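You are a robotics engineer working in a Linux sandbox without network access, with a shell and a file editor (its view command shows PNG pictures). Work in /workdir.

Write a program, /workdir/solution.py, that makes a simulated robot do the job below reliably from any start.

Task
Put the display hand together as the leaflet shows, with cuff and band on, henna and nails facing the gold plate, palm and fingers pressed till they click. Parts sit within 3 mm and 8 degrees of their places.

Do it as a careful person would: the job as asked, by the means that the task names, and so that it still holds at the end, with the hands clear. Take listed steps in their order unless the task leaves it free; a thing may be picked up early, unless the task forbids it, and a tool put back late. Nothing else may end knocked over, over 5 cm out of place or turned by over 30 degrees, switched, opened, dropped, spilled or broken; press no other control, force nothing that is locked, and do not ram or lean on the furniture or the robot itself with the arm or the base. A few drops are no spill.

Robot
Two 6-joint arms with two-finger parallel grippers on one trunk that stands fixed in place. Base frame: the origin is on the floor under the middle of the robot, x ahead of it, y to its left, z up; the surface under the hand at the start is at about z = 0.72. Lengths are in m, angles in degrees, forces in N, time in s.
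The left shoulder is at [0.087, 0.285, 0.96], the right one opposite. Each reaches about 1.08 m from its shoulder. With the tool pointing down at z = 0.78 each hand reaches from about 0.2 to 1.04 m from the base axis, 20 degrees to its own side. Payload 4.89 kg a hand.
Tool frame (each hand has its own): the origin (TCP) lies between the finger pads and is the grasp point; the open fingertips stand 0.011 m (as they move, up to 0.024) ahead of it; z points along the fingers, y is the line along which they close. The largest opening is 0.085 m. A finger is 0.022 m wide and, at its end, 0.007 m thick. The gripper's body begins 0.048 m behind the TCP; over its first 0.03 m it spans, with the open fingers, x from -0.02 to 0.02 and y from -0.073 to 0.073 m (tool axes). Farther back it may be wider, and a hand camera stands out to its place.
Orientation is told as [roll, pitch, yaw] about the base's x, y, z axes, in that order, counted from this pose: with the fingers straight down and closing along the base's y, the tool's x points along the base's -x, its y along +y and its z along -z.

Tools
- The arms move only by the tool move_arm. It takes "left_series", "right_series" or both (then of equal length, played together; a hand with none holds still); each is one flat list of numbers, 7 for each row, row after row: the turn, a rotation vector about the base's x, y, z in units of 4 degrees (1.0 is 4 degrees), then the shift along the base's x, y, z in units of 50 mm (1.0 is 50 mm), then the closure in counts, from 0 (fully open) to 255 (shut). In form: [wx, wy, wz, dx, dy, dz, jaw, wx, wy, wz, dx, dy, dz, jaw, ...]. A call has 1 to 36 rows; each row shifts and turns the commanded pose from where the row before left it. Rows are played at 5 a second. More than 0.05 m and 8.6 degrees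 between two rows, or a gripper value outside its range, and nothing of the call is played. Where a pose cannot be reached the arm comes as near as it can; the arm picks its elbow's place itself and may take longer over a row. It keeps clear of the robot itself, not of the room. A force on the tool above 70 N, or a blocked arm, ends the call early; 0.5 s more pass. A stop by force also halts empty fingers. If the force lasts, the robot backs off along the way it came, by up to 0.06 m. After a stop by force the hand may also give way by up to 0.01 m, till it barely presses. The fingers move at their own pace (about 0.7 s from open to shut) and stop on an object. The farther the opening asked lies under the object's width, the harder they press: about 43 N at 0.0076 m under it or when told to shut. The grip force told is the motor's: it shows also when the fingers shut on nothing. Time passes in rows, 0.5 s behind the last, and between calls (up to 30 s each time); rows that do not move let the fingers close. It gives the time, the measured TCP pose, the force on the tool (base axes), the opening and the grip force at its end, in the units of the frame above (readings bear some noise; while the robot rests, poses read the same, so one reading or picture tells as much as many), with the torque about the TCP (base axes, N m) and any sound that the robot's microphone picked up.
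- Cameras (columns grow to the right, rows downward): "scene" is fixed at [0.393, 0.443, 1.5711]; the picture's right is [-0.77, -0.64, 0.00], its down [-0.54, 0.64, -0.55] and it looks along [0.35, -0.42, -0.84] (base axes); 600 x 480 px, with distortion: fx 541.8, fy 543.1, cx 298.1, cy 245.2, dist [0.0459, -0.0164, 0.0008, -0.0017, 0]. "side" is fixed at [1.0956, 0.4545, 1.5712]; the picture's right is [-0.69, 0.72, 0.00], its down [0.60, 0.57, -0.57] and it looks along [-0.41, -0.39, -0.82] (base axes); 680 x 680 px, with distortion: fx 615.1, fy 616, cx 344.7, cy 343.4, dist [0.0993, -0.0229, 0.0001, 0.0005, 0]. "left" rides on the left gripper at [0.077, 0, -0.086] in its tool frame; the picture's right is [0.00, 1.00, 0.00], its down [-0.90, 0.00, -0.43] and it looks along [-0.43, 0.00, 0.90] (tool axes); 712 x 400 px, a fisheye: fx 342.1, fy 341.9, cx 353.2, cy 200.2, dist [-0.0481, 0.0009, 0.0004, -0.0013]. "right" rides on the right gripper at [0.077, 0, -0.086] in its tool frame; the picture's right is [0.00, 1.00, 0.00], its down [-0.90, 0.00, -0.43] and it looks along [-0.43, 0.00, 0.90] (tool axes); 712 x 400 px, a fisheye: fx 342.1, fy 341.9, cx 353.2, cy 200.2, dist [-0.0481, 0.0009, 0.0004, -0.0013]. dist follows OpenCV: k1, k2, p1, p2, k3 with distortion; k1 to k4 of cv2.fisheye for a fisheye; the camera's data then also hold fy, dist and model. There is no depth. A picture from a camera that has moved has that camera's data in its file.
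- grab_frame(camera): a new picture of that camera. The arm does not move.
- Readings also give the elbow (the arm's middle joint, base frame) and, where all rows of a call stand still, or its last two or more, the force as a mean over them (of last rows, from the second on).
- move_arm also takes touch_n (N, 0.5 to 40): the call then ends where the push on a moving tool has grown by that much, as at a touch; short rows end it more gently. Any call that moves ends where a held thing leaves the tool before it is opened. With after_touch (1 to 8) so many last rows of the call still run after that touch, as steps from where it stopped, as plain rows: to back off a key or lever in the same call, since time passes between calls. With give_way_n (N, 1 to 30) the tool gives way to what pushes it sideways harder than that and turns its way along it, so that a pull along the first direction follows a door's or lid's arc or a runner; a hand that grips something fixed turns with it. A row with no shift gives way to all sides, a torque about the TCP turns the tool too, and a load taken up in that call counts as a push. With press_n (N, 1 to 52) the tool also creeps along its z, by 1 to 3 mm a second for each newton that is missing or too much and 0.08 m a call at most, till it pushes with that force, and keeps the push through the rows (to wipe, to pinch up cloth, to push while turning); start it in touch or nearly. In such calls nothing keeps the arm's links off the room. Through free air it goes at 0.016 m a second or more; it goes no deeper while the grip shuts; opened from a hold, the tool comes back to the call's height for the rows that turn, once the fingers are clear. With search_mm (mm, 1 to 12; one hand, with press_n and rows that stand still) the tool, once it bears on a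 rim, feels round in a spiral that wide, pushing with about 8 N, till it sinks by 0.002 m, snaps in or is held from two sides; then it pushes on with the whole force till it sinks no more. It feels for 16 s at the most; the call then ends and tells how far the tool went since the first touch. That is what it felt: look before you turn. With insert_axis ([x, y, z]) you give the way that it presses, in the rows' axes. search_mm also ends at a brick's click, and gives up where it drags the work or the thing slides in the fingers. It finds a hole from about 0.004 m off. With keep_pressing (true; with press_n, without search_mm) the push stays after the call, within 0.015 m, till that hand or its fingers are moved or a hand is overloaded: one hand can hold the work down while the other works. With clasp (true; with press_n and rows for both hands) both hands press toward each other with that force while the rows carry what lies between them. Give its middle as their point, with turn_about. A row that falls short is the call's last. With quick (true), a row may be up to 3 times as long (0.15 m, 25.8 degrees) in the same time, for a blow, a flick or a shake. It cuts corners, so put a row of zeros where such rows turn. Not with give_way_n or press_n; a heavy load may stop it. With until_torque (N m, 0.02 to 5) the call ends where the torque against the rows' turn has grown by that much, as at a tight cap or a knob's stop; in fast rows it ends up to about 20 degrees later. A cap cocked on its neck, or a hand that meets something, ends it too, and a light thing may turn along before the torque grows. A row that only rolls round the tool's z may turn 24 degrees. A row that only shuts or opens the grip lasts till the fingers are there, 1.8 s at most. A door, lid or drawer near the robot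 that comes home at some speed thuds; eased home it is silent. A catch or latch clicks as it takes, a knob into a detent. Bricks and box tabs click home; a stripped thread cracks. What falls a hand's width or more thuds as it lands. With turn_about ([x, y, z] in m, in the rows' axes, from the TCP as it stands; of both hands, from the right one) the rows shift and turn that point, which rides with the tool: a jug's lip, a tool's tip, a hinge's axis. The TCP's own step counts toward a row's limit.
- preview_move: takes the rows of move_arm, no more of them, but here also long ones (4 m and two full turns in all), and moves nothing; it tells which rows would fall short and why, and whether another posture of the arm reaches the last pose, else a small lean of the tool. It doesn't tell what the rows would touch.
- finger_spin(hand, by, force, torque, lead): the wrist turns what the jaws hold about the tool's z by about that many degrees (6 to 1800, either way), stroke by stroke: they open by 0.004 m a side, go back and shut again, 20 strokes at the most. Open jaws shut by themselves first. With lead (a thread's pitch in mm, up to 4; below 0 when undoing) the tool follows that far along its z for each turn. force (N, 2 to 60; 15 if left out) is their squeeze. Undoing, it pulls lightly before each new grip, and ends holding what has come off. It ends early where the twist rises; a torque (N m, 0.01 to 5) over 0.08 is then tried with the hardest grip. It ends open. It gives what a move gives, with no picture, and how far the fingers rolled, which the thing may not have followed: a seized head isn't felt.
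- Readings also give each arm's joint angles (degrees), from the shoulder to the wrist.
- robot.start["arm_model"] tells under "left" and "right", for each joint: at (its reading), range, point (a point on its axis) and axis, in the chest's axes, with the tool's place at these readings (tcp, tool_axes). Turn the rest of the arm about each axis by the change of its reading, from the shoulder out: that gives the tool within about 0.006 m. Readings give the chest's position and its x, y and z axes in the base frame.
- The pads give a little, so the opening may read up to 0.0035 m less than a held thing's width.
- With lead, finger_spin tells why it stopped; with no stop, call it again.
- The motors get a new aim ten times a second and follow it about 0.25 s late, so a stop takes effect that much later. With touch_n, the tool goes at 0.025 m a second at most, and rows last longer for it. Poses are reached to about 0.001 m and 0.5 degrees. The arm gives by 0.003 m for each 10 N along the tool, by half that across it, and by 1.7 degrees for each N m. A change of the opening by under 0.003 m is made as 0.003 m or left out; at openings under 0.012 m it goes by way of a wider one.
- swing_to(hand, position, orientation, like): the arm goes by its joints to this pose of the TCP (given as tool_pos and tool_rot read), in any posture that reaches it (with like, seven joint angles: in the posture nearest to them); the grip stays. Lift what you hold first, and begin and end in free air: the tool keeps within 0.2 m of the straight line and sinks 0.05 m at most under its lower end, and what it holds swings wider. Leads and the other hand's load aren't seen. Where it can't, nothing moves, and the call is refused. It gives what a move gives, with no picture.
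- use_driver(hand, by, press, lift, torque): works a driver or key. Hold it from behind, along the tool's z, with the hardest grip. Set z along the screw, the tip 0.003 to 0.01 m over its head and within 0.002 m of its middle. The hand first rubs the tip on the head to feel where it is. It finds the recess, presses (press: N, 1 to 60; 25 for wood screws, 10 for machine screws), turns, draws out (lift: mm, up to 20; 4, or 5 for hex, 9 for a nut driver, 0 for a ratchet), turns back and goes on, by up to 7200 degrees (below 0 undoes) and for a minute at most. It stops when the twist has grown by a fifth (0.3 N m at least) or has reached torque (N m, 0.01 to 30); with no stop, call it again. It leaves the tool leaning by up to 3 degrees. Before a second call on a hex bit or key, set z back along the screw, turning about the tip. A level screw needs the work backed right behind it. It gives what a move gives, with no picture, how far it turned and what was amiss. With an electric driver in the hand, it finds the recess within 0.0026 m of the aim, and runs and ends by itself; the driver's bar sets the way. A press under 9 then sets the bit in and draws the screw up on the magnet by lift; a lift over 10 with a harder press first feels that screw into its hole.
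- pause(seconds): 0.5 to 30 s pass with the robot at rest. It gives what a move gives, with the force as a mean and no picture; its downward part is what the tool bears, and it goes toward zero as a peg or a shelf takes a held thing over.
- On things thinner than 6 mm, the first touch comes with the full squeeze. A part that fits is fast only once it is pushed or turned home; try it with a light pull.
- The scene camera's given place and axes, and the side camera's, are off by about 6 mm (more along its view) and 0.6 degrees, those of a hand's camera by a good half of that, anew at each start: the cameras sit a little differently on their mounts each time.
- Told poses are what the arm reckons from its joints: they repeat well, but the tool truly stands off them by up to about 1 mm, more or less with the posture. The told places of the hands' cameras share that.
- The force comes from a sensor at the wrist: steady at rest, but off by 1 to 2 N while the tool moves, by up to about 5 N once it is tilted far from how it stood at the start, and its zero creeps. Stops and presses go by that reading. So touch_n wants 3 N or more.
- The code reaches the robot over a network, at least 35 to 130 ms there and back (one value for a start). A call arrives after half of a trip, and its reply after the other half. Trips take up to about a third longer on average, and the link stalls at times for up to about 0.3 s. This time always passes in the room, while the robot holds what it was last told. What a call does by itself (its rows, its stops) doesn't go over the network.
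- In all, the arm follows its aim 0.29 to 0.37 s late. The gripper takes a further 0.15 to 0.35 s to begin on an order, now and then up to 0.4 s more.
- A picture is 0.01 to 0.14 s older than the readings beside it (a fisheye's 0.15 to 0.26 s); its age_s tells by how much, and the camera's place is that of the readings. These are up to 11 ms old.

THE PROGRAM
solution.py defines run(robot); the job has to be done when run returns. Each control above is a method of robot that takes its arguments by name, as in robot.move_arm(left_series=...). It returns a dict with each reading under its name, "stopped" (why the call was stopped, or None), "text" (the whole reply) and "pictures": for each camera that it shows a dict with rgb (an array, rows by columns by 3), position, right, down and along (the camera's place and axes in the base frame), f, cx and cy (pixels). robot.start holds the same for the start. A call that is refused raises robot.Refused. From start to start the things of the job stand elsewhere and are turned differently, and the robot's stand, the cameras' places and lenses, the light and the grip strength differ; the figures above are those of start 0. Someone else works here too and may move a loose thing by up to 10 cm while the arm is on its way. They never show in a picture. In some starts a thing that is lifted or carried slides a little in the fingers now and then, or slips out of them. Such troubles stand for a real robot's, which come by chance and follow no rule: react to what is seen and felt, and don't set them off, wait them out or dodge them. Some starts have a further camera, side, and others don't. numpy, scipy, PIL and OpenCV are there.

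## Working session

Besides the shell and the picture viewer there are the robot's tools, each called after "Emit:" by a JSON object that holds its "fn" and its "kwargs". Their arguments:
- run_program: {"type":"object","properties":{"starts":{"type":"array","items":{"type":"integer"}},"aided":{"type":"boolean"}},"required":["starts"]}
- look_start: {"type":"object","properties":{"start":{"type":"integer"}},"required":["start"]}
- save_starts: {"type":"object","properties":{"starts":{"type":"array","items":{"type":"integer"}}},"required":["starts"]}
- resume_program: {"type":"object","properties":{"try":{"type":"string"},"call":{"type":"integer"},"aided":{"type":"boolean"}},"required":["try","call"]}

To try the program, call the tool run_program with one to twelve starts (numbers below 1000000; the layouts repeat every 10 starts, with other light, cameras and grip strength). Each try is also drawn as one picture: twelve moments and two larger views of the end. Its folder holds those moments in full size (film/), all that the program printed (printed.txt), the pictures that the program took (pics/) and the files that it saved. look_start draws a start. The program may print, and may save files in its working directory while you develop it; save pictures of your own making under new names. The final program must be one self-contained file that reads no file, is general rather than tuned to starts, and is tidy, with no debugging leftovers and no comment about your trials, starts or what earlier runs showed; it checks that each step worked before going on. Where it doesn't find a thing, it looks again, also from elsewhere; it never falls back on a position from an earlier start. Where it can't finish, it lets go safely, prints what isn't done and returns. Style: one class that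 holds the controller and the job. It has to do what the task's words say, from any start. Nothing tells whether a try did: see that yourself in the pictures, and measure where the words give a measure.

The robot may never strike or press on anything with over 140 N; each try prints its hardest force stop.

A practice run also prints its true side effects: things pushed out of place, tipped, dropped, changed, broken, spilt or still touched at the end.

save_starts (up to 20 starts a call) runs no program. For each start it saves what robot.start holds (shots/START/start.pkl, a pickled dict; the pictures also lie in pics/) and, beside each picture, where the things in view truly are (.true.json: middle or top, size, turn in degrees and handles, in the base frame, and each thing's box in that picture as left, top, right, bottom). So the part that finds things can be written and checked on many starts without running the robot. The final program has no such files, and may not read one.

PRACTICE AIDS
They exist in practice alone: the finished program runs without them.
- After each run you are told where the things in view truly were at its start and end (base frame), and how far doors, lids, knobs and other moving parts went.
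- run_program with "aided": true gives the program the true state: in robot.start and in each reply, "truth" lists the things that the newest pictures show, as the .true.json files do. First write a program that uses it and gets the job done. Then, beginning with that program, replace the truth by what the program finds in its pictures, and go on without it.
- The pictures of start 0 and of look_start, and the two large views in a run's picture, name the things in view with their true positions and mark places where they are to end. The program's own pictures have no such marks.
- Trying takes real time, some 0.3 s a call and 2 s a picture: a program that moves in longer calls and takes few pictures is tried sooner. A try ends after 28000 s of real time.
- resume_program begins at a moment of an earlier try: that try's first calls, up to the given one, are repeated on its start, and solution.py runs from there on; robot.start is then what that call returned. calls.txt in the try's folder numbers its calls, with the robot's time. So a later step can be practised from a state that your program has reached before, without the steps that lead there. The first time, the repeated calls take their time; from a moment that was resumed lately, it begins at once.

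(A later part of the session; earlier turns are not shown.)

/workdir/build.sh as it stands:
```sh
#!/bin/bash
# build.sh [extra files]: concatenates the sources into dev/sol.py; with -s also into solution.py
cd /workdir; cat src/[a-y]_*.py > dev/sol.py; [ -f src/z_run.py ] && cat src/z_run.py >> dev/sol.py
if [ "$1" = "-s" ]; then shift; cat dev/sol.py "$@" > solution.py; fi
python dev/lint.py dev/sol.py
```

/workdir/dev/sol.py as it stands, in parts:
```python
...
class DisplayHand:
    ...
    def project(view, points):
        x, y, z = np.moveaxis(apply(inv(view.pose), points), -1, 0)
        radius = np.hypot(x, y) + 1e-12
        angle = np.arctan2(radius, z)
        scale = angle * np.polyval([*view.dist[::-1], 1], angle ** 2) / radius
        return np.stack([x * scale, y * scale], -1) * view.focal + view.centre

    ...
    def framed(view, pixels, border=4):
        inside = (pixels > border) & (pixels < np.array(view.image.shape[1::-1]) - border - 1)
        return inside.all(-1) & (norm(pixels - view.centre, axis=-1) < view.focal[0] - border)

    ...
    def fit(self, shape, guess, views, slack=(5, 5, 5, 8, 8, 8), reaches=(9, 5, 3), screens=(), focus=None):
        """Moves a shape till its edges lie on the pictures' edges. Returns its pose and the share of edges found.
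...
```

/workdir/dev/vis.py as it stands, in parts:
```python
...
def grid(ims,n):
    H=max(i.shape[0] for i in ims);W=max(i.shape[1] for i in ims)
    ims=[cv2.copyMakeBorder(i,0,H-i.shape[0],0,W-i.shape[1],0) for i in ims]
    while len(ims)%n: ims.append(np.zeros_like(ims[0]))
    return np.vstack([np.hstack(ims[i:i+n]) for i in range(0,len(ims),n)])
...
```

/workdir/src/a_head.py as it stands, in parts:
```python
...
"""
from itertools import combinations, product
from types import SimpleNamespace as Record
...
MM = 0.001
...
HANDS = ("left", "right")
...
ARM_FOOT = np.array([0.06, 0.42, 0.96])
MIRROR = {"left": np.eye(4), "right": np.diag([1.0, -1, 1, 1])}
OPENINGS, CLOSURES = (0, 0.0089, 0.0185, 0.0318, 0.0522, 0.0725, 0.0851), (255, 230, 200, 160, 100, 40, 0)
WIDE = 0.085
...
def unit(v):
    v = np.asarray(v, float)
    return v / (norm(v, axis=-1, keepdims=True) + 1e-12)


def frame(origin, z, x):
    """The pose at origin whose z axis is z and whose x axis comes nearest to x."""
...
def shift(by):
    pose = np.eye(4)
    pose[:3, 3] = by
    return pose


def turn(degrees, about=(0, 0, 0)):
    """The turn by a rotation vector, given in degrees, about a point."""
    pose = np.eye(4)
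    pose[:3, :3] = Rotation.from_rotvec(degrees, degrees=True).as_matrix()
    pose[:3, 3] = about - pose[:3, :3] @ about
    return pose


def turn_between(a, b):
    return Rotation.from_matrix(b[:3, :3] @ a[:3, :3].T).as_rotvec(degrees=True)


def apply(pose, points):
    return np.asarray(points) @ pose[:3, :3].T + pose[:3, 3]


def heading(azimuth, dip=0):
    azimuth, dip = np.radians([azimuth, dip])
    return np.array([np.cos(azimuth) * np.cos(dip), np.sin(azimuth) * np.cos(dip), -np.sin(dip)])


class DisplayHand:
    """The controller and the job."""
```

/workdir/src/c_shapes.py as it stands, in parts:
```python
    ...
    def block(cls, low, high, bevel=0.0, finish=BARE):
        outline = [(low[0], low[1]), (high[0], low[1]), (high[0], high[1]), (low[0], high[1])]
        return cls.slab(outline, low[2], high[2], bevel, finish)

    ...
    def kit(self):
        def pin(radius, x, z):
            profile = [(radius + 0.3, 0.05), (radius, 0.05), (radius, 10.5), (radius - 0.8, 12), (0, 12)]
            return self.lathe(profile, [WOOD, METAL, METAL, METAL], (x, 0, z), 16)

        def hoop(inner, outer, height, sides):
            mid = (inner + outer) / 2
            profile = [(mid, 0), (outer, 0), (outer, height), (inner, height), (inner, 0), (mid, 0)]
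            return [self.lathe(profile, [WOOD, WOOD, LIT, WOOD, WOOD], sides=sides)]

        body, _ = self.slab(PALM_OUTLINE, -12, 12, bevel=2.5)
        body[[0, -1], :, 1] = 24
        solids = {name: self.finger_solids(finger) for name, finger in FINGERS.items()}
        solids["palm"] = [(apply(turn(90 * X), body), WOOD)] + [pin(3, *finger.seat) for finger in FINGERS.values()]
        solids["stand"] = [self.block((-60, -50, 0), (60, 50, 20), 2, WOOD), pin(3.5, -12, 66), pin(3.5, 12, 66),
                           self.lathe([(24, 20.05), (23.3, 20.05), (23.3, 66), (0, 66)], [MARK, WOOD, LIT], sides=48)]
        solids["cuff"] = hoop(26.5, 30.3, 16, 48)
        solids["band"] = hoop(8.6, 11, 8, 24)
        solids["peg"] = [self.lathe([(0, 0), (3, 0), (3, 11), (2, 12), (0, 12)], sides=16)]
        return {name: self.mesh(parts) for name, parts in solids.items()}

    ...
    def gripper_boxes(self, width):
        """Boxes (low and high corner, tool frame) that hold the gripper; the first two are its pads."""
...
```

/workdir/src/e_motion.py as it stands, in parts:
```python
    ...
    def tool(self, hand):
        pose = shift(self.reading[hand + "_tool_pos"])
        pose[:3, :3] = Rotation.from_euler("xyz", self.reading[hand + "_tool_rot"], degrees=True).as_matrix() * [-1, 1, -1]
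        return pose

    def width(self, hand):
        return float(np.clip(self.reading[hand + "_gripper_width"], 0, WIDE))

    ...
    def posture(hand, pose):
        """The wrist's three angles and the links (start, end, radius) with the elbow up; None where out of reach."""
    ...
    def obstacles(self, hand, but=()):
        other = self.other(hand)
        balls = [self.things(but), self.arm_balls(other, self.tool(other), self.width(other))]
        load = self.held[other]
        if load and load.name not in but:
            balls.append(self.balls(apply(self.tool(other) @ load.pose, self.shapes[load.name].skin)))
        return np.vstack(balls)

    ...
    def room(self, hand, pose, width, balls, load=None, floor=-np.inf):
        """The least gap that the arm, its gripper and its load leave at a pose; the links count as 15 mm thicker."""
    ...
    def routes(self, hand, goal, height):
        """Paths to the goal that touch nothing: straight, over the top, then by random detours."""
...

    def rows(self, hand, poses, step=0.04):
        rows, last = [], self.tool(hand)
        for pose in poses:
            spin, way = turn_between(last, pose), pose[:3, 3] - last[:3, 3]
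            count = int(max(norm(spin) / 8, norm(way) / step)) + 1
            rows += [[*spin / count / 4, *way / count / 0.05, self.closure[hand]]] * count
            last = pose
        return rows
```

```bash
cd /workdir; python - <<'E'
s=open('src/e_motion.py').read()
s=s[:s.index('    def rows(self')]
open('src/e_motion.py','w').write(s)
E
cat > src/f_move.py <<'E'
    # ---- Moving ----

    def call(self, control, **arguments):
        self.reading = getattr(self.robot, control)(**arguments)
        self.clicked |= any(sound in str(self.reading.get("heard")) for sound in ("snap", "click"))
        for hand, load in self.held.items():
            if load and self.width(hand) < load.width - 0.006:
                self.held[hand] = None
                raise RuntimeError(f"the {load.name} slipped out of the {hand} hand")

    def rows(self, hand, poses, step=0.045, spin_step=8.4):
        rows, last = [], self.tool(hand)
        for pose in poses:
            spin, way = turn_between(last, pose), pose[:3, 3] - last[:3, 3]
            count = int(max(norm(spin) / spin_step, norm(way) / step)) + 1
            rows += [[*spin / count / 4, *way / count / 0.05, self.closure[hand]]] * count
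            last = pose
        return rows

    def play(self, hand, rows, **guard):
        """Plays rows to their end, or to a touch where the guard asks for that."""
        for first in range(0, len(rows), 36):
            self.call("move_arm", **{hand + "_series": np.ravel(rows[first:first + 36]).tolist()}, **guard)
            if self.reading["stopped"] and not guard:
                raise RuntimeError(self.reading["stopped"])
            if self.reading["stopped"]:
                return False
        return True

    def allowed(self, hand, poses):
        """Whether the robot itself expects to get through these poses."""
        rows = self.rows(hand, poses[::-(len(poses) // 36 + 1)][::-1], step=4, spin_step=360)
        return "fall short" not in self.robot.preview_move(**{hand + "_series": np.ravel(rows).tolist()})["text"]

    def glide(self, hand, goal, step=0.015, **guard):
        return self.play(hand, self.rows(hand, [goal], step), **guard)

    def nudge(self, hand, way, step=0.015, **guard):
        return self.glide(hand, shift(way) @ self.tool(hand), step, **guard)

    def miss(self, hand, goal):
        return norm(self.tool(hand)[:3, 3] - goal[:3, 3])

    def settle(self, hand, goal):
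        for _ in range(4):
            if self.miss(hand, goal) < 0.15 * MM and norm(turn_between(self.tool(hand), goal)) < 0.2:
                break
            self.play(hand, self.rows(hand, [goal] * 3, 0.01, 5))

    def reach(self, hand, goal, height=0.09):
        """Goes to the goal, at least height over the table on the way. False where there is no way."""
        if not self.posture(hand, goal):
            return False
        for poses in islice(self.routes(hand, goal, height), 4):
            if self.allowed(hand, poses):
                self.play(hand, self.rows(hand, poses + [goal] * 2))
                if self.miss(hand, goal) > 0.01:
                    raise RuntimeError(f"the {hand} arm fell short")
                return True
        return False

    def travel(self, hand, goal, height=0.09):
        if not self.reach(hand, goal, height):
            raise RuntimeError(f"no clear way for the {hand} arm")

    def park(self, hand):
        goal = MIRROR[hand] @ frame((0.42, 0.5, self.table + 0.33), -Z, -X) @ MIRROR[hand]
        if self.miss(hand, goal) > 0.02:
            self.travel(hand, goal)

    def grip(self, hand, opening):
        closure = float(np.interp(opening, OPENINGS, CLOSURES).round())
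        if closure != self.closure[hand]:
            self.closure[hand] = closure
            self.play(hand, [[0] * 6 + [closure]] * 4)

E
sed -i 's/from itertools import combinations, product/from itertools import combinations, islice, product/' src/a_head.py
cat > src/g_look.py <<'E'
    # ---- Taking pictures ----

    @staticmethod
    def told_camera(picture):
        return frame(picture["position"], picture["along"], picture["right"])

    def box_triangles(self, pose, boxes):
        low, size = boxes[:, None, :1] - MM, np.diff(boxes, axis=1)[:, None] + 2 * MM
        return apply(pose, (low + self.cube * size).reshape(-1, 3, 3))

    def look(self, hand):
        self.call("pause", seconds=0.5)
        picture = self.robot.grab_frame(camera=hand)["pictures"][hand]
        other = self.other(hand)
        screens = [self.box_triangles(self.tool(hand), self.gripper_boxes(self.width(hand))[:8]),
                   self.box_triangles(self.tool(other), self.gripper_boxes(self.width(other)))]
        return Record(pose=self.told_camera(picture) @ self.corrections[hand], screens=np.vstack(screens),
                      image=cv2.GaussianBlur(np.asarray(picture["rgb"], np.float32) * self.gains[hand], (0, 0), 0.6),
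                      focal=np.array([picture["f"], picture["fy"]]), centre=np.array([picture["cx"], picture["cy"]]),
                      dist=np.array(picture["dist"]))

    def aimed(self, hand, target, azimuth, dip, distance):
        """The tool's pose for its camera to look at a target in this direction."""
        camera = frame(target - distance * heading(azimuth, dip), heading(azimuth, dip), heading(azimuth - 90))
        return camera @ inv(self.mounts[hand] @ self.corrections[hand])

    def look_at(self, hand, target, azimuth, dip, distance, height=0.09):
        """A picture of the target from the free place that comes nearest to the one asked for."""
        balls = self.obstacles(hand)
        changes = product((0, -15, 15, -30, 30, -50, 50, -80, 80), (0, 10, -10, 22, -22), (0, 0.025, 0.05, 0.1, 0.17))
        for aside, steeper, farther in sorted(changes, key=lambda change: norm(np.divide(change, (25, 12, 0.04)))):
            goal = self.aimed(hand, target, azimuth + aside, dip + steeper, distance + farther)
            if (self.room(hand, goal, self.width(hand), balls, self.held[hand], self.table + height) > 0.015
                    and self.reach(hand, goal, height)):
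                return self.look(hand)
        raise RuntimeError(f"no place for the {hand} camera")

    @staticmethod
    def bearing(hand, point):
        x, y, _ = point - apply(MIRROR[hand], ARM_FOOT)
        return np.degrees(np.arctan2(y, x))

    # ---- Calibrating the hand cameras, and mapping what stands around ----

    def match(self, views):
        """Features seen in two views: the views' numbers and the two rays."""
        sift, features = cv2.SIFT_create(contrastThreshold=0.015), []
        for view in views:
            spots, marks = sift.detectAndCompute(view.image.mean(2).clip(0, 255).astype(np.uint8), None)
            features.append((np.array([spot.pt for spot in spots]) - 0.25, marks))
        numbers, pixels = [], []
        for i, j in combinations(range(len(views)), 2):
            for best, second in cv2.BFMatcher().knnMatch(features[i][1], features[j][1], k=2):
                a, b = features[i][0][best.queryIdx], features[j][0][best.trainIdx]
                if best.distance < 0.72 * second.distance and norm(a - b) > 5:
                    numbers.append((i, j))
                    pixels.append((a, b))
        if len(numbers) < 50:
            raise RuntimeError("too little to see for calibrating a camera")
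        return np.array(numbers), self.rays(views[0], np.array(pixels))

    def calibrate(self, hand, views):
        """Finds how the camera sits on its mount, corrects the views, and returns the points seen in two of them.

        The features fix the camera's turn, and the gripper's own pads its place.
        """
        numbers, rays = self.match(views)
        told, pivot = np.array([view.pose for view in views]), inv(self.mounts[hand])[:3, 3]

        def correction(numbers6):
            return turn(numbers6[3:], pivot) @ shift(numbers6[:3] * MM)

        def sights(numbers6):
            cameras = (told @ correction(numbers6))[numbers]
            return cameras[..., :3, 3], np.einsum("nkij,nkj->nki", cameras[..., :3, :3], rays)

        def misses(numbers6):
            eyes, ways = sights(numbers6)
            planes = np.cross(unit(np.diff(eyes, axis=1)), ways)
            return views[0].focal[0] * np.sum(planes[:, 0] * ways[:, 1], 1) / norm(planes, axis=(1, 2))

        good = np.abs(misses(np.zeros(6))) < 12
        rough = least_squares(lambda x: np.append(misses(x)[good], x / 10), np.zeros(6), loss="soft_l1", f_scale=0.5).x
        blend = Record(**{**vars(views[0]), "image": np.mean([view.image for view in views], 0),
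                          "pose": self.mounts[hand] @ correction(rough),
                          "screens": self.box_triangles(np.eye(4), self.gripper_boxes(WIDE)[2:8])})
        pads, _ = self.fit(self.shapes["pads"], np.eye(4), [blend], (3, 3, 3, 0.01, 0.01, 0.01))
        place = rough[:3] - pads[:3, 3] @ blend.pose[:3, :3] / MM
        spin = least_squares(lambda x: misses(np.append(place, x))[good], rough[3:], loss="cauchy", f_scale=0.4).x
        fine = np.append(place, spin)
        self.corrections[hand] = self.corrections[hand] @ correction(fine)
        for view in views:
            view.pose = view.pose @ correction(fine)
        eyes, ways = sights(fine)
        normal = np.cross(ways[:, 0], ways[:, 1])
        depth = np.sum(np.cross(eyes[:, 1] - eyes[:, 0], ways[:, 1]) * normal, 1) / np.sum(normal ** 2, 1)
        sure = (np.abs(misses(fine)) < 1) & (norm(normal, axis=1) > 0.2) & (depth > 0.08)
        return (eyes[:, 0] + depth[:, None] * ways[:, 0])[sure]

    def overview(self, hand):
        """Pictures of the table from high up and from many sides."""
        self.park(self.other(hand))
        self.grip(hand, WIDE)
        sights = {"left": [(0.45, 0.25, -70, 80), (0.45, -0.02, -125, 65), (0.62, -0.02, -90, 85), (0.75, -0.1, -100, 60),
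                           (0.95, -0.08, -55, 60), (1.0, 0.1, -15, 68), (0.72, 0.03, 0, 62), (0.72, 0.2, 30, 80)],
                  "right": [(0.7, -0.05, 10, 55), (0.7, -0.15, -40, 55), (0.65, -0.12, -85, 65), (0.6, 0, 0, 85),
                            (0.55, 0.05, 80, 75)]}[hand]
        return [self.look_at(hand, np.array([x, y, self.table]), azimuth, dip, 0.38 / np.sin(np.radians(dip)), 0.27)
                for x, y, azimuth, dip in sights]

E
python - <<'E'
s=open('/workdir/src/c_shapes.py').read()
s=s.replace('''        return {name: self.mesh''','''        solids["pads"] = [self.block((-11.8, y, -27.9), (10.2, y + 7.5, 9.6)) for y in (-50.05, 42.55)]
        return {name: self.mesh''')
open('/workdir/src/c_shapes.py','w').write(s)
E
cat > dev/x2.py <<'E'
import pickle
def pack(views): return [Record(**{**vars(v),'image':v.image.astype(np.float16)}) for v in views]
def run(robot):
    d=DisplayHand(robot); out={}
    for h in HANDS: d.nudge(h,max(0,1.05-d.tool(h)[2,3])*Z)
    for h in HANDS[::-1]:
        V=d.overview(h); out[h]=pack(V); P=d.calibrate(h,V)
    T={t['name']:t for t in robot.start['truth']}
    pickle.dump(dict(out,truth=T,mounts=d.mounts,reading=d.reading),open('survey.pkl','wb'))
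E
./build.sh -s dev/x2.py
```

```text
(no output)
```

Emit:
{"fn": "run_program", "kwargs": {"starts": [5], "aided": true}}

```text
start 5: the program ran to its end; ended at 105 s after 61 calls; force stops 0; side effects: none; picture: runs/015_start5/film.png
truly, at the start (base frame, m): wrist stand middle [0.707, 0.143, 0.766], turned -97.0 degrees; jewelled cuff middle [0.908, 0.064, 0.735], turned 7.0 degrees; wedding band middle [1.04, 0.09, 0.741], turned 180.0 degrees; wooden palm middle [1.073, -0.097, 0.739], turned -163.0 degrees; wooden thumb middle [0.457, -0.067, 0.735], turned -45.0 degrees; wooden index finger middle [0.559, 0.174, 0.732], turned 81.0 degrees; wooden middle finger middle [0.61, 0.09, 0.768], turned 100.0 degrees; wooden ring finger middle [0.634, -0.084, 0.735], turned 101.0 degrees; wooden little finger middle [0.643, -0.047, 0.735], turned 93.0 degrees; display hand leaflet middle [0.755, -0.242, 0.853], turned 180.0 degrees; blue felt board middle [0.79, 0.02, 0.731], turned 180.0 degrees; teal pile middle [0.321, -0.088, 0.77], turned 0.0 degrees; folded baby t-shirt middle [0.323, -0.081, 0.75], turned 1.0 degrees; folded baby t-shirt middle [0.321, -0.085, 0.73], turned -1.0 degrees
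truly, at the end (base frame, m): wrist stand middle [0.707, 0.143, 0.766], turned -97.0 degrees; jewelled cuff middle [0.908, 0.064, 0.735], turned 7.0 degrees; wedding band middle [1.04, 0.09, 0.741], turned 180.0 degrees; wooden palm middle [1.073, -0.097, 0.739], turned -163.0 degrees; wooden thumb middle [0.457, -0.067, 0.735], turned -45.0 degrees; wooden index finger middle [0.559, 0.174, 0.732], turned 81.0 degrees; wooden middle finger middle [0.61, 0.09, 0.768], turned 100.0 degrees; wooden ring finger middle [0.634, -0.084, 0.735], turned 101.0 degrees; wooden little finger middle [0.643, -0.047, 0.735], turned 93.0 degrees; blue felt board middle [0.79, 0.02, 0.731], turned 180.0 degrees
```

Emit:
{"fn": "run_program", "kwargs": {"starts": [0,1,2,3,4,6,7,8,9], "aided": true}}

```text
start 0: the program ran to its end; ended at 102 s after 61 calls; force stops 0; side effects: none; picture: runs/016_start0/film.png
truly, at the start (base frame, m): wrist stand middle [0.783, 0.119, 0.766], turned -176.0 degrees; jewelled cuff middle [0.918, 0.098, 0.735], turned -157.0 degrees; wedding band middle [1.041, 0.09, 0.741], turned 179.0 degrees; wooden palm middle [0.848, -0.078, 0.739], turned -10.0 degrees; wooden thumb middle [0.557, -0.072, 0.736], turned 34.0 degrees; wooden index finger middle [0.485, 0.195, 0.728], turned 99.0 degrees; wooden middle finger middle [0.612, 0.096, 0.768], turned 99.0 degrees; wooden ring finger middle [0.715, 0.0, 0.735], turned 73.0 degrees; wooden little finger middle [0.687, -0.045, 0.735], turned 22.0 degrees; display hand leaflet middle [0.808, -0.237, 0.853], turned -179.0 degrees; blue felt board middle [0.79, 0.024, 0.731], turned 179.0 degrees; teal pile middle [0.321, -0.088, 0.77], turned 0.0 degrees
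truly, at the end (base frame, m): wrist stand middle [0.783, 0.119, 0.766], turned -176.0 degrees; jewelled cuff middle [0.918, 0.098, 0.735], turned -157.0 degrees; wedding band middle [1.041, 0.09, 0.741], turned 179.0 degrees; wooden palm middle [0.848, -0.078, 0.739], turned -10.0 degrees; wooden thumb middle [0.557, -0.072, 0.736], turned 34.0 degrees; wooden index finger middle [0.485, 0.195, 0.728], turned 99.0 degrees; wooden middle finger middle [0.612, 0.096, 0.768], turned 99.0 degrees; wooden ring finger middle [0.715, 0.0, 0.735], turned 73.0 degrees; wooden little finger middle [0.687, -0.045, 0.735], turned 22.0 degrees; blue felt board middle [0.79, 0.024, 0.731], turned 179.0 degrees

start 1: the program ran to its end; ended at 103 s after 61 calls; force stops 0; side effects: none; picture: runs/016_start1/film.png
truly, at the start (base frame, m): wrist stand middle [0.8, 0.127, 0.766], turned -9.0 degrees; jewelled cuff middle [0.968, 0.113, 0.735], turned 107.0 degrees; wedding band middle [1.04, 0.09, 0.741], turned 180.0 degrees; wooden palm middle [0.813, -0.06, 0.739], turned -164.0 degrees; wooden thumb middle [0.685, -0.075, 0.736], turned -85.0 degrees; wooden index finger middle [0.494, 0.102, 0.735], turned 28.0 degrees; wooden middle finger middle [0.61, 0.09, 0.768], turned 100.0 degrees; wooden ring finger middle [0.463, -0.068, 0.735], turned 20.0 degrees; wooden little finger middle [0.53, -0.054, 0.735], turned 22.0 degrees; display hand leaflet middle [0.79, -0.232, 0.853], turned 180.0 degrees; teal pile middle [0.321, -0.088, 0.77], turned 0.0 degrees; folded baby t-shirt middle [0.323, -0.081, 0.75], turned 1.0 degrees; folded baby t-shirt middle [0.321, -0.085, 0.73], turned -1.0 degrees
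truly, at the end (base frame, m): wrist stand middle [0.8, 0.127, 0.766], turned -9.0 degrees; jewelled cuff middle [0.968, 0.113, 0.735], turned 107.0 degrees; wedding band middle [1.04, 0.09, 0.741], turned 180.0 degrees; wooden palm middle [0.813, -0.06, 0.739], turned -164.0 degrees; wooden thumb middle [0.685, -0.075, 0.736], turned -85.0 degrees; wooden index finger middle [0.494, 0.102, 0.735], turned 28.0 degrees; wooden middle finger middle [0.61, 0.09, 0.768], turned 100.0 degrees; wooden ring finger middle [0.463, -0.068, 0.735], turned 20.0 degrees; wooden little finger middle [0.53, -0.054, 0.735], turned 22.0 degrees; blue felt board middle [0.79, 0.02, 0.731], turned 180.0 degrees

start 2: the program ran to its end; ended at 102 s after 62 calls; force stops 0; side effects: none; picture: runs/016_start2/film.png
truly, at the start (base frame, m): wrist stand middle [0.727, 0.155, 0.766], turned 111.0 degrees; jewelled cuff middle [1.003, 0.182, 0.733], turned 25.0 degrees; wedding band middle [1.04, 0.09, 0.741], turned 180.0 degrees; wooden palm middle [0.817, -0.083, 0.739], turned 16.0 degrees; wooden thumb middle [0.568, -0.088, 0.735], turned 131.0 degrees; wooden index finger middle [0.552, 0.157, 0.734], turned 27.0 degrees; wooden middle finger middle [0.61, 0.09, 0.768], turned 100.0 degrees; wooden ring finger middle [0.573, 0.04, 0.735], turned 125.0 degrees; wooden little finger middle [0.489, -0.061, 0.735], turned 92.0 degrees; display hand leaflet middle [0.789, -0.239, 0.853], turned -180.0 degrees; blue felt board middle [0.79, 0.02, 0.731], turned 180.0 degrees; teal pile middle [0.321, -0.088, 0.77], turned 0.0 degrees
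truly, at the end (base frame, m): wrist stand middle [0.727, 0.155, 0.766], turned 111.0 degrees; jewelled cuff middle [1.003, 0.182, 0.733], turned 25.0 degrees; wedding band middle [1.04, 0.09, 0.741], turned 180.0 degrees; wooden palm middle [0.817, -0.083, 0.739], turned 16.0 degrees; wooden thumb middle [0.568, -0.088, 0.735], turned 131.0 degrees; wooden index finger middle [0.552, 0.157, 0.734], turned 27.0 degrees; wooden middle finger middle [0.61, 0.09, 0.768], turned 100.0 degrees; wooden ring finger middle [0.573, 0.04, 0.735], turned 125.0 degrees; wooden little finger middle [0.489, -0.061, 0.735], turned 92.0 degrees; blue felt board middle [0.79, 0.02, 0.731], turned 180.0 degrees

start 3: the program ran to its end; ended at 101 s after 61 calls; force stops 0; side effects: none; picture: runs/016_start3/film.png
truly, at the start (base frame, m): wrist stand middle [0.755, 0.131, 0.766], turned -115.0 degrees; jewelled cuff middle [0.911, 0.118, 0.735], turned -2.0 degrees; wedding band middle [1.04, 0.09, 0.741], turned 180.0 degrees; wooden palm middle [0.972, -0.024, 0.739], turned 116.0 degrees; wooden thumb middle [0.803, -0.035, 0.736], turned 177.0 degrees; wooden index finger middle [0.487, 0.074, 0.735], turned 40.0 degrees; wooden middle finger middle [0.61, 0.09, 0.768], turned 100.0 degrees; wooden ring finger middle [0.632, -0.015, 0.735], turned 0.0 degrees; wooden little finger middle [0.549, -0.115, 0.734], turned 152.0 degrees; display hand leaflet middle [0.79, -0.232, 0.853], turned 180.0 degrees; teal pile middle [0.321, -0.088, 0.77], turned 0.0 degrees; folded baby t-shirt middle [0.323, -0.081, 0.75], turned 1.0 degrees; folded baby t-shirt middle [0.321, -0.085, 0.73], turned -1.0 degrees; blue felt board middle [0.79, 0.02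, 0.731], turned 180.0 degrees
truly, at the end (base frame, m): wrist stand middle [0.755, 0.131, 0.766], turned -115.0 degrees; jewelled cuff middle [0.911, 0.118, 0.735], turned -2.0 degrees; wedding band middle [1.04, 0.09, 0.741], turned 180.0 degrees; wooden palm middle [0.972, -0.024, 0.739], turned 116.0 degrees; wooden thumb middle [0.803, -0.035, 0.736], turned 177.0 degrees; wooden index finger middle [0.487, 0.074, 0.735], turned 40.0 degrees; wooden middle finger middle [0.61, 0.09, 0.768], turned 100.0 degrees; wooden ring finger middle [0.632, -0.015, 0.735], turned 0.0 degrees; wooden little finger middle [0.549, -0.115, 0.734], turned 152.0 degrees; blue felt board middle [0.79, 0.02, 0.731], turned 180.0 degrees

start 4: the program ran to its end; ended at 101 s after 61 calls; force stops 0; side effects: none; picture: runs/016_start4/film.png
truly, at the start (base frame, m): wrist stand middle [0.76, 0.106, 0.766], turned -47.0 degrees; jewelled cuff middle [0.917, 0.095, 0.735], turned -110.0 degrees; wedding band middle [1.04, 0.09, 0.741], turned 180.0 degrees; wooden palm middle [0.944, 0.0, 0.739], turned 30.0 degrees; wooden thumb middle [0.728, -0.096, 0.735], turned 90.0 degrees; wooden index finger middle [0.562, 0.171, 0.733], turned 157.0 degrees; wooden middle finger middle [0.61, 0.09, 0.768], turned 100.0 degrees; wooden ring finger middle [0.792, -0.021, 0.735], turned 89.0 degrees; wooden little finger middle [0.457, 0.009, 0.735], turned -5.0 degrees; teal pile middle [0.321, -0.088, 0.77], turned 0.0 degrees; display hand leaflet middle [0.79, -0.24, 0.853], turned -180.0 degrees; folded baby t-shirt middle [0.323, -0.081, 0.75], turned 1.0 degrees; folded baby t-shirt middle [0.321, -0.085, 0.73], turned -1.0 degrees; blue felt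 board middle [0.79, 0.02, 0.731], turned 180.0 degrees
truly, at the end (base frame, m): wrist stand middle [0.76, 0.106, 0.766], turned -47.0 degrees; jewelled cuff middle [0.917, 0.095, 0.735], turned -110.0 degrees; wedding band middle [1.04, 0.09, 0.741], turned 180.0 degrees; wooden palm middle [0.944, 0.0, 0.739], turned 30.0 degrees; wooden thumb middle [0.728, -0.096, 0.735], turned 90.0 degrees; wooden index finger middle [0.562, 0.171, 0.733], turned 157.0 degrees; wooden middle finger middle [0.61, 0.09, 0.768], turned 100.0 degrees; wooden ring finger middle [0.792, -0.021, 0.735], turned 89.0 degrees; wooden little finger middle [0.457, 0.009, 0.735], turned -5.0 degrees; blue felt board middle [0.79, 0.02, 0.731], turned 180.0 degrees

start 6: the program ran to its end; ended at 104 s after 61 calls; force stops 0; side effects: none; picture: runs/016_start6/film.png
truly, at the start (base frame, m): wrist stand middle [0.755, 0.1, 0.766], turned 15.0 degrees; jewelled cuff middle [0.931, 0.168, 0.734], turned -30.0 degrees; wedding band middle [1.04, 0.09, 0.741], turned 180.0 degrees; wooden palm middle [1.05, -0.079, 0.739], turned 2.0 degrees; wooden thumb middle [0.525, -0.014, 0.735], turned -30.0 degrees; wooden index finger middle [0.501, 0.148, 0.735], turned 163.0 degrees; wooden middle finger middle [0.61, 0.09, 0.768], turned 100.0 degrees; wooden ring finger middle [0.794, -0.072, 0.735], turned 41.0 degrees; wooden little finger middle [0.672, -0.031, 0.735], turned 61.0 degrees; display hand leaflet middle [0.78, -0.234, 0.853], turned 179.0 degrees; teal pile middle [0.321, -0.088, 0.77], turned 0.0 degrees; folded baby t-shirt middle [0.323, -0.081, 0.75], turned 1.0 degrees; folded baby t-shirt middle [0.321, -0.085, 0.73], turned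 -1.0 degrees; blue felt board middle [0.79, 0.02, 0.731], turned 180.0 degrees
truly, at the end (base frame, m): wrist stand middle [0.755, 0.1, 0.766], turned 15.0 degrees; jewelled cuff middle [0.931, 0.168, 0.734], turned -30.0 degrees; wedding band middle [1.04, 0.09, 0.741], turned 180.0 degrees; wooden palm middle [1.05, -0.079, 0.739], turned 2.0 degrees; wooden thumb middle [0.525, -0.014, 0.735], turned -30.0 degrees; wooden index finger middle [0.501, 0.148, 0.735], turned 163.0 degrees; wooden middle finger middle [0.61, 0.09, 0.768], turned 100.0 degrees; wooden ring finger middle [0.794, -0.072, 0.735], turned 41.0 degrees; wooden little finger middle [0.672, -0.031, 0.735], turned 61.0 degrees; blue felt board middle [0.79, 0.02, 0.731], turned 180.0 degrees

start 7: the program ran to its end; ended at 103 s after 62 calls; force stops 0; side effects: none; picture: runs/016_start7/film.png
truly, at the start (base frame, m): wrist stand middle [0.911, 0.088, 0.766], turned -82.0 degrees; jewelled cuff middle [0.717, 0.183, 0.732], turned -13.0 degrees; wedding band middle [1.04, 0.09, 0.741], turned 180.0 degrees; wooden palm middle [0.91, -0.052, 0.739], turned -108.0 degrees; wooden thumb middle [0.47, -0.037, 0.735], turned -57.0 degrees; wooden index finger middle [0.536, 0.062, 0.735], turned 45.0 degrees; wooden middle finger middle [0.61, 0.09, 0.768], turned 100.0 degrees; wooden ring finger middle [0.789, -0.005, 0.735], turned 3.0 degrees; wooden little finger middle [0.729, -0.062, 0.735], turned 23.0 degrees; display hand leaflet middle [0.781, -0.242, 0.853], turned 180.0 degrees
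truly, at the end (base frame, m): wrist stand middle [0.911, 0.088, 0.766], turned -82.0 degrees; jewelled cuff middle [0.717, 0.183, 0.732], turned -13.0 degrees; wedding band middle [1.04, 0.09, 0.741], turned 180.0 degrees; wooden palm middle [0.91, -0.052, 0.739], turned -108.0 degrees; wooden thumb middle [0.47, -0.037, 0.735], turned -57.0 degrees; wooden index finger middle [0.536, 0.062, 0.735], turned 45.0 degrees; wooden middle finger middle [0.61, 0.09, 0.768], turned 100.0 degrees; wooden ring finger middle [0.789, -0.005, 0.735], turned 3.0 degrees; wooden little finger middle [0.729, -0.062, 0.735], turned 23.0 degrees; blue felt board middle [0.79, 0.02, 0.731], turned 180.0 degrees

start 8: the program ran to its end; ended at 105 s after 61 calls; force stops 0; side effects: none; picture: runs/016_start8/film.png
truly, at the start (base frame, m): wrist stand middle [0.751, 0.154, 0.766], turned -58.0 degrees; jewelled cuff middle [0.926, 0.137, 0.735], turned 143.0 degrees; wedding band middle [1.04, 0.09, 0.741], turned 180.0 degrees; wooden palm middle [0.89, -0.003, 0.739], turned 74.0 degrees; wooden thumb middle [0.737, -0.097, 0.735], turned 79.0 degrees; wooden index finger middle [0.449, 0.154, 0.734], turned 105.0 degrees; wooden middle finger middle [0.61, 0.09, 0.768], turned 100.0 degrees; wooden ring finger middle [0.602, 0.038, 0.735], turned 71.0 degrees; wooden little finger middle [0.487, -0.093, 0.735], turned 118.0 degrees; teal pile middle [0.321, -0.088, 0.77], turned 0.0 degrees; display hand leaflet middle [0.79, -0.232, 0.853], turned 180.0 degrees; folded baby t-shirt middle [0.323, -0.081, 0.75], turned 1.0 degrees; folded baby t-shirt middle [0.321, -0.085, 0.73], turned -1.0 degrees
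truly, at the end (base frame, m): wrist stand middle [0.751, 0.154, 0.766], turned -58.0 degrees; jewelled cuff middle [0.926, 0.137, 0.735], turned 143.0 degrees; wedding band middle [1.04, 0.09, 0.741], turned 180.0 degrees; wooden palm middle [0.89, -0.003, 0.739], turned 74.0 degrees; wooden thumb middle [0.737, -0.097, 0.735], turned 79.0 degrees; wooden index finger middle [0.449, 0.154, 0.734], turned 105.0 degrees; wooden middle finger middle [0.61, 0.09, 0.768], turned 100.0 degrees; wooden ring finger middle [0.602, 0.038, 0.735], turned 71.0 degrees; wooden little finger middle [0.487, -0.093, 0.735], turned 118.0 degrees; blue felt board middle [0.79, 0.02, 0.731], turned 180.0 degrees

start 9: the program ran to its end; ended at 105 s after 61 calls; force stops 0; side effects: none; picture: runs/016_start9/film.png
truly, at the start (base frame, m): wrist stand middle [0.878, 0.073, 0.766], turned -144.0 degrees; jewelled cuff middle [0.747, 0.171, 0.734], turned 162.0 degrees; wedding band middle [1.04, 0.09, 0.741], turned 180.0 degrees; wooden palm middle [1.025, -0.083, 0.739], turned 9.0 degrees; wooden thumb middle [0.478, -0.059, 0.736], turned -94.0 degrees; wooden index finger middle [0.561, 0.129, 0.735], turned 70.0 degrees; wooden middle finger middle [0.61, 0.09, 0.768], turned 100.0 degrees; wooden ring finger middle [0.69, 0.037, 0.735], turned 109.0 degrees; wooden little finger middle [0.76, -0.024, 0.735], turned 28.0 degrees; display hand leaflet middle [0.799, -0.243, 0.853], turned -180.0 degrees; teal pile middle [0.321, -0.088, 0.77], turned 0.0 degrees; blue felt board middle [0.79, 0.02, 0.731], turned 180.0 degrees; folded baby t-shirt middle [0.323, -0.081, 0.75], turned 1.0 degrees; folded baby t-shirt middle [0.321, -0.085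, 0.73], turned -1.0 degrees
truly, at the end (base frame, m): wrist stand middle [0.878, 0.073, 0.766], turned -144.0 degrees; jewelled cuff middle [0.747, 0.171, 0.734], turned 162.0 degrees; wedding band middle [1.04, 0.09, 0.741], turned 180.0 degrees; wooden palm middle [1.025, -0.083, 0.739], turned 9.0 degrees; wooden thumb middle [0.478, -0.059, 0.736], turned -94.0 degrees; wooden index finger middle [0.561, 0.129, 0.735], turned 70.0 degrees; wooden middle finger middle [0.61, 0.09, 0.768], turned 100.0 degrees; wooden ring finger middle [0.69, 0.037, 0.735], turned 109.0 degrees; wooden little finger middle [0.76, -0.024, 0.735], turned 28.0 degrees; blue felt board middle [0.79, 0.02, 0.731], turned 180.0 degrees
```

```bash
cd /workdir; cat > src/h_find.py <<'E'
    # ---- Finding the parts ----

    def plan_view(self, views, grid, height):
        """The colours that each view shows on a level grid; NaN where it doesn't see the grid or is too dark."""
        points = np.dstack([grid, np.full(grid.shape[:2], self.table + height)])
        layers = []
        for view in views:
            pixels = self.project(view, points)
            colours = self.colours(view, pixels)
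            steep = unit(view.pose[:3, 3] - points)[..., 2] > 0.55
            colours[~(self.framed(view, pixels) & steep & (self.colours(view, pixels, view.clear) > 0))] = np.nan
            layers.append(colours)
        return np.array(layers)

E
cd dev; cat > t5.py <<'E'
from dv import *
S=pickle.load(open('/workdir/runs/015_start5/survey.pkl','rb'))
cv2.imwrite('/workdir/w/a.png',cv2.resize(grid([v.image[...,::-1].astype(np.uint8) for v in S['left']+S['right'][:4]],3),None,fx=.62,fy=.62,interpolation=cv2.INTER_AREA))
E
python t5.py
```

```text
(no output)
```

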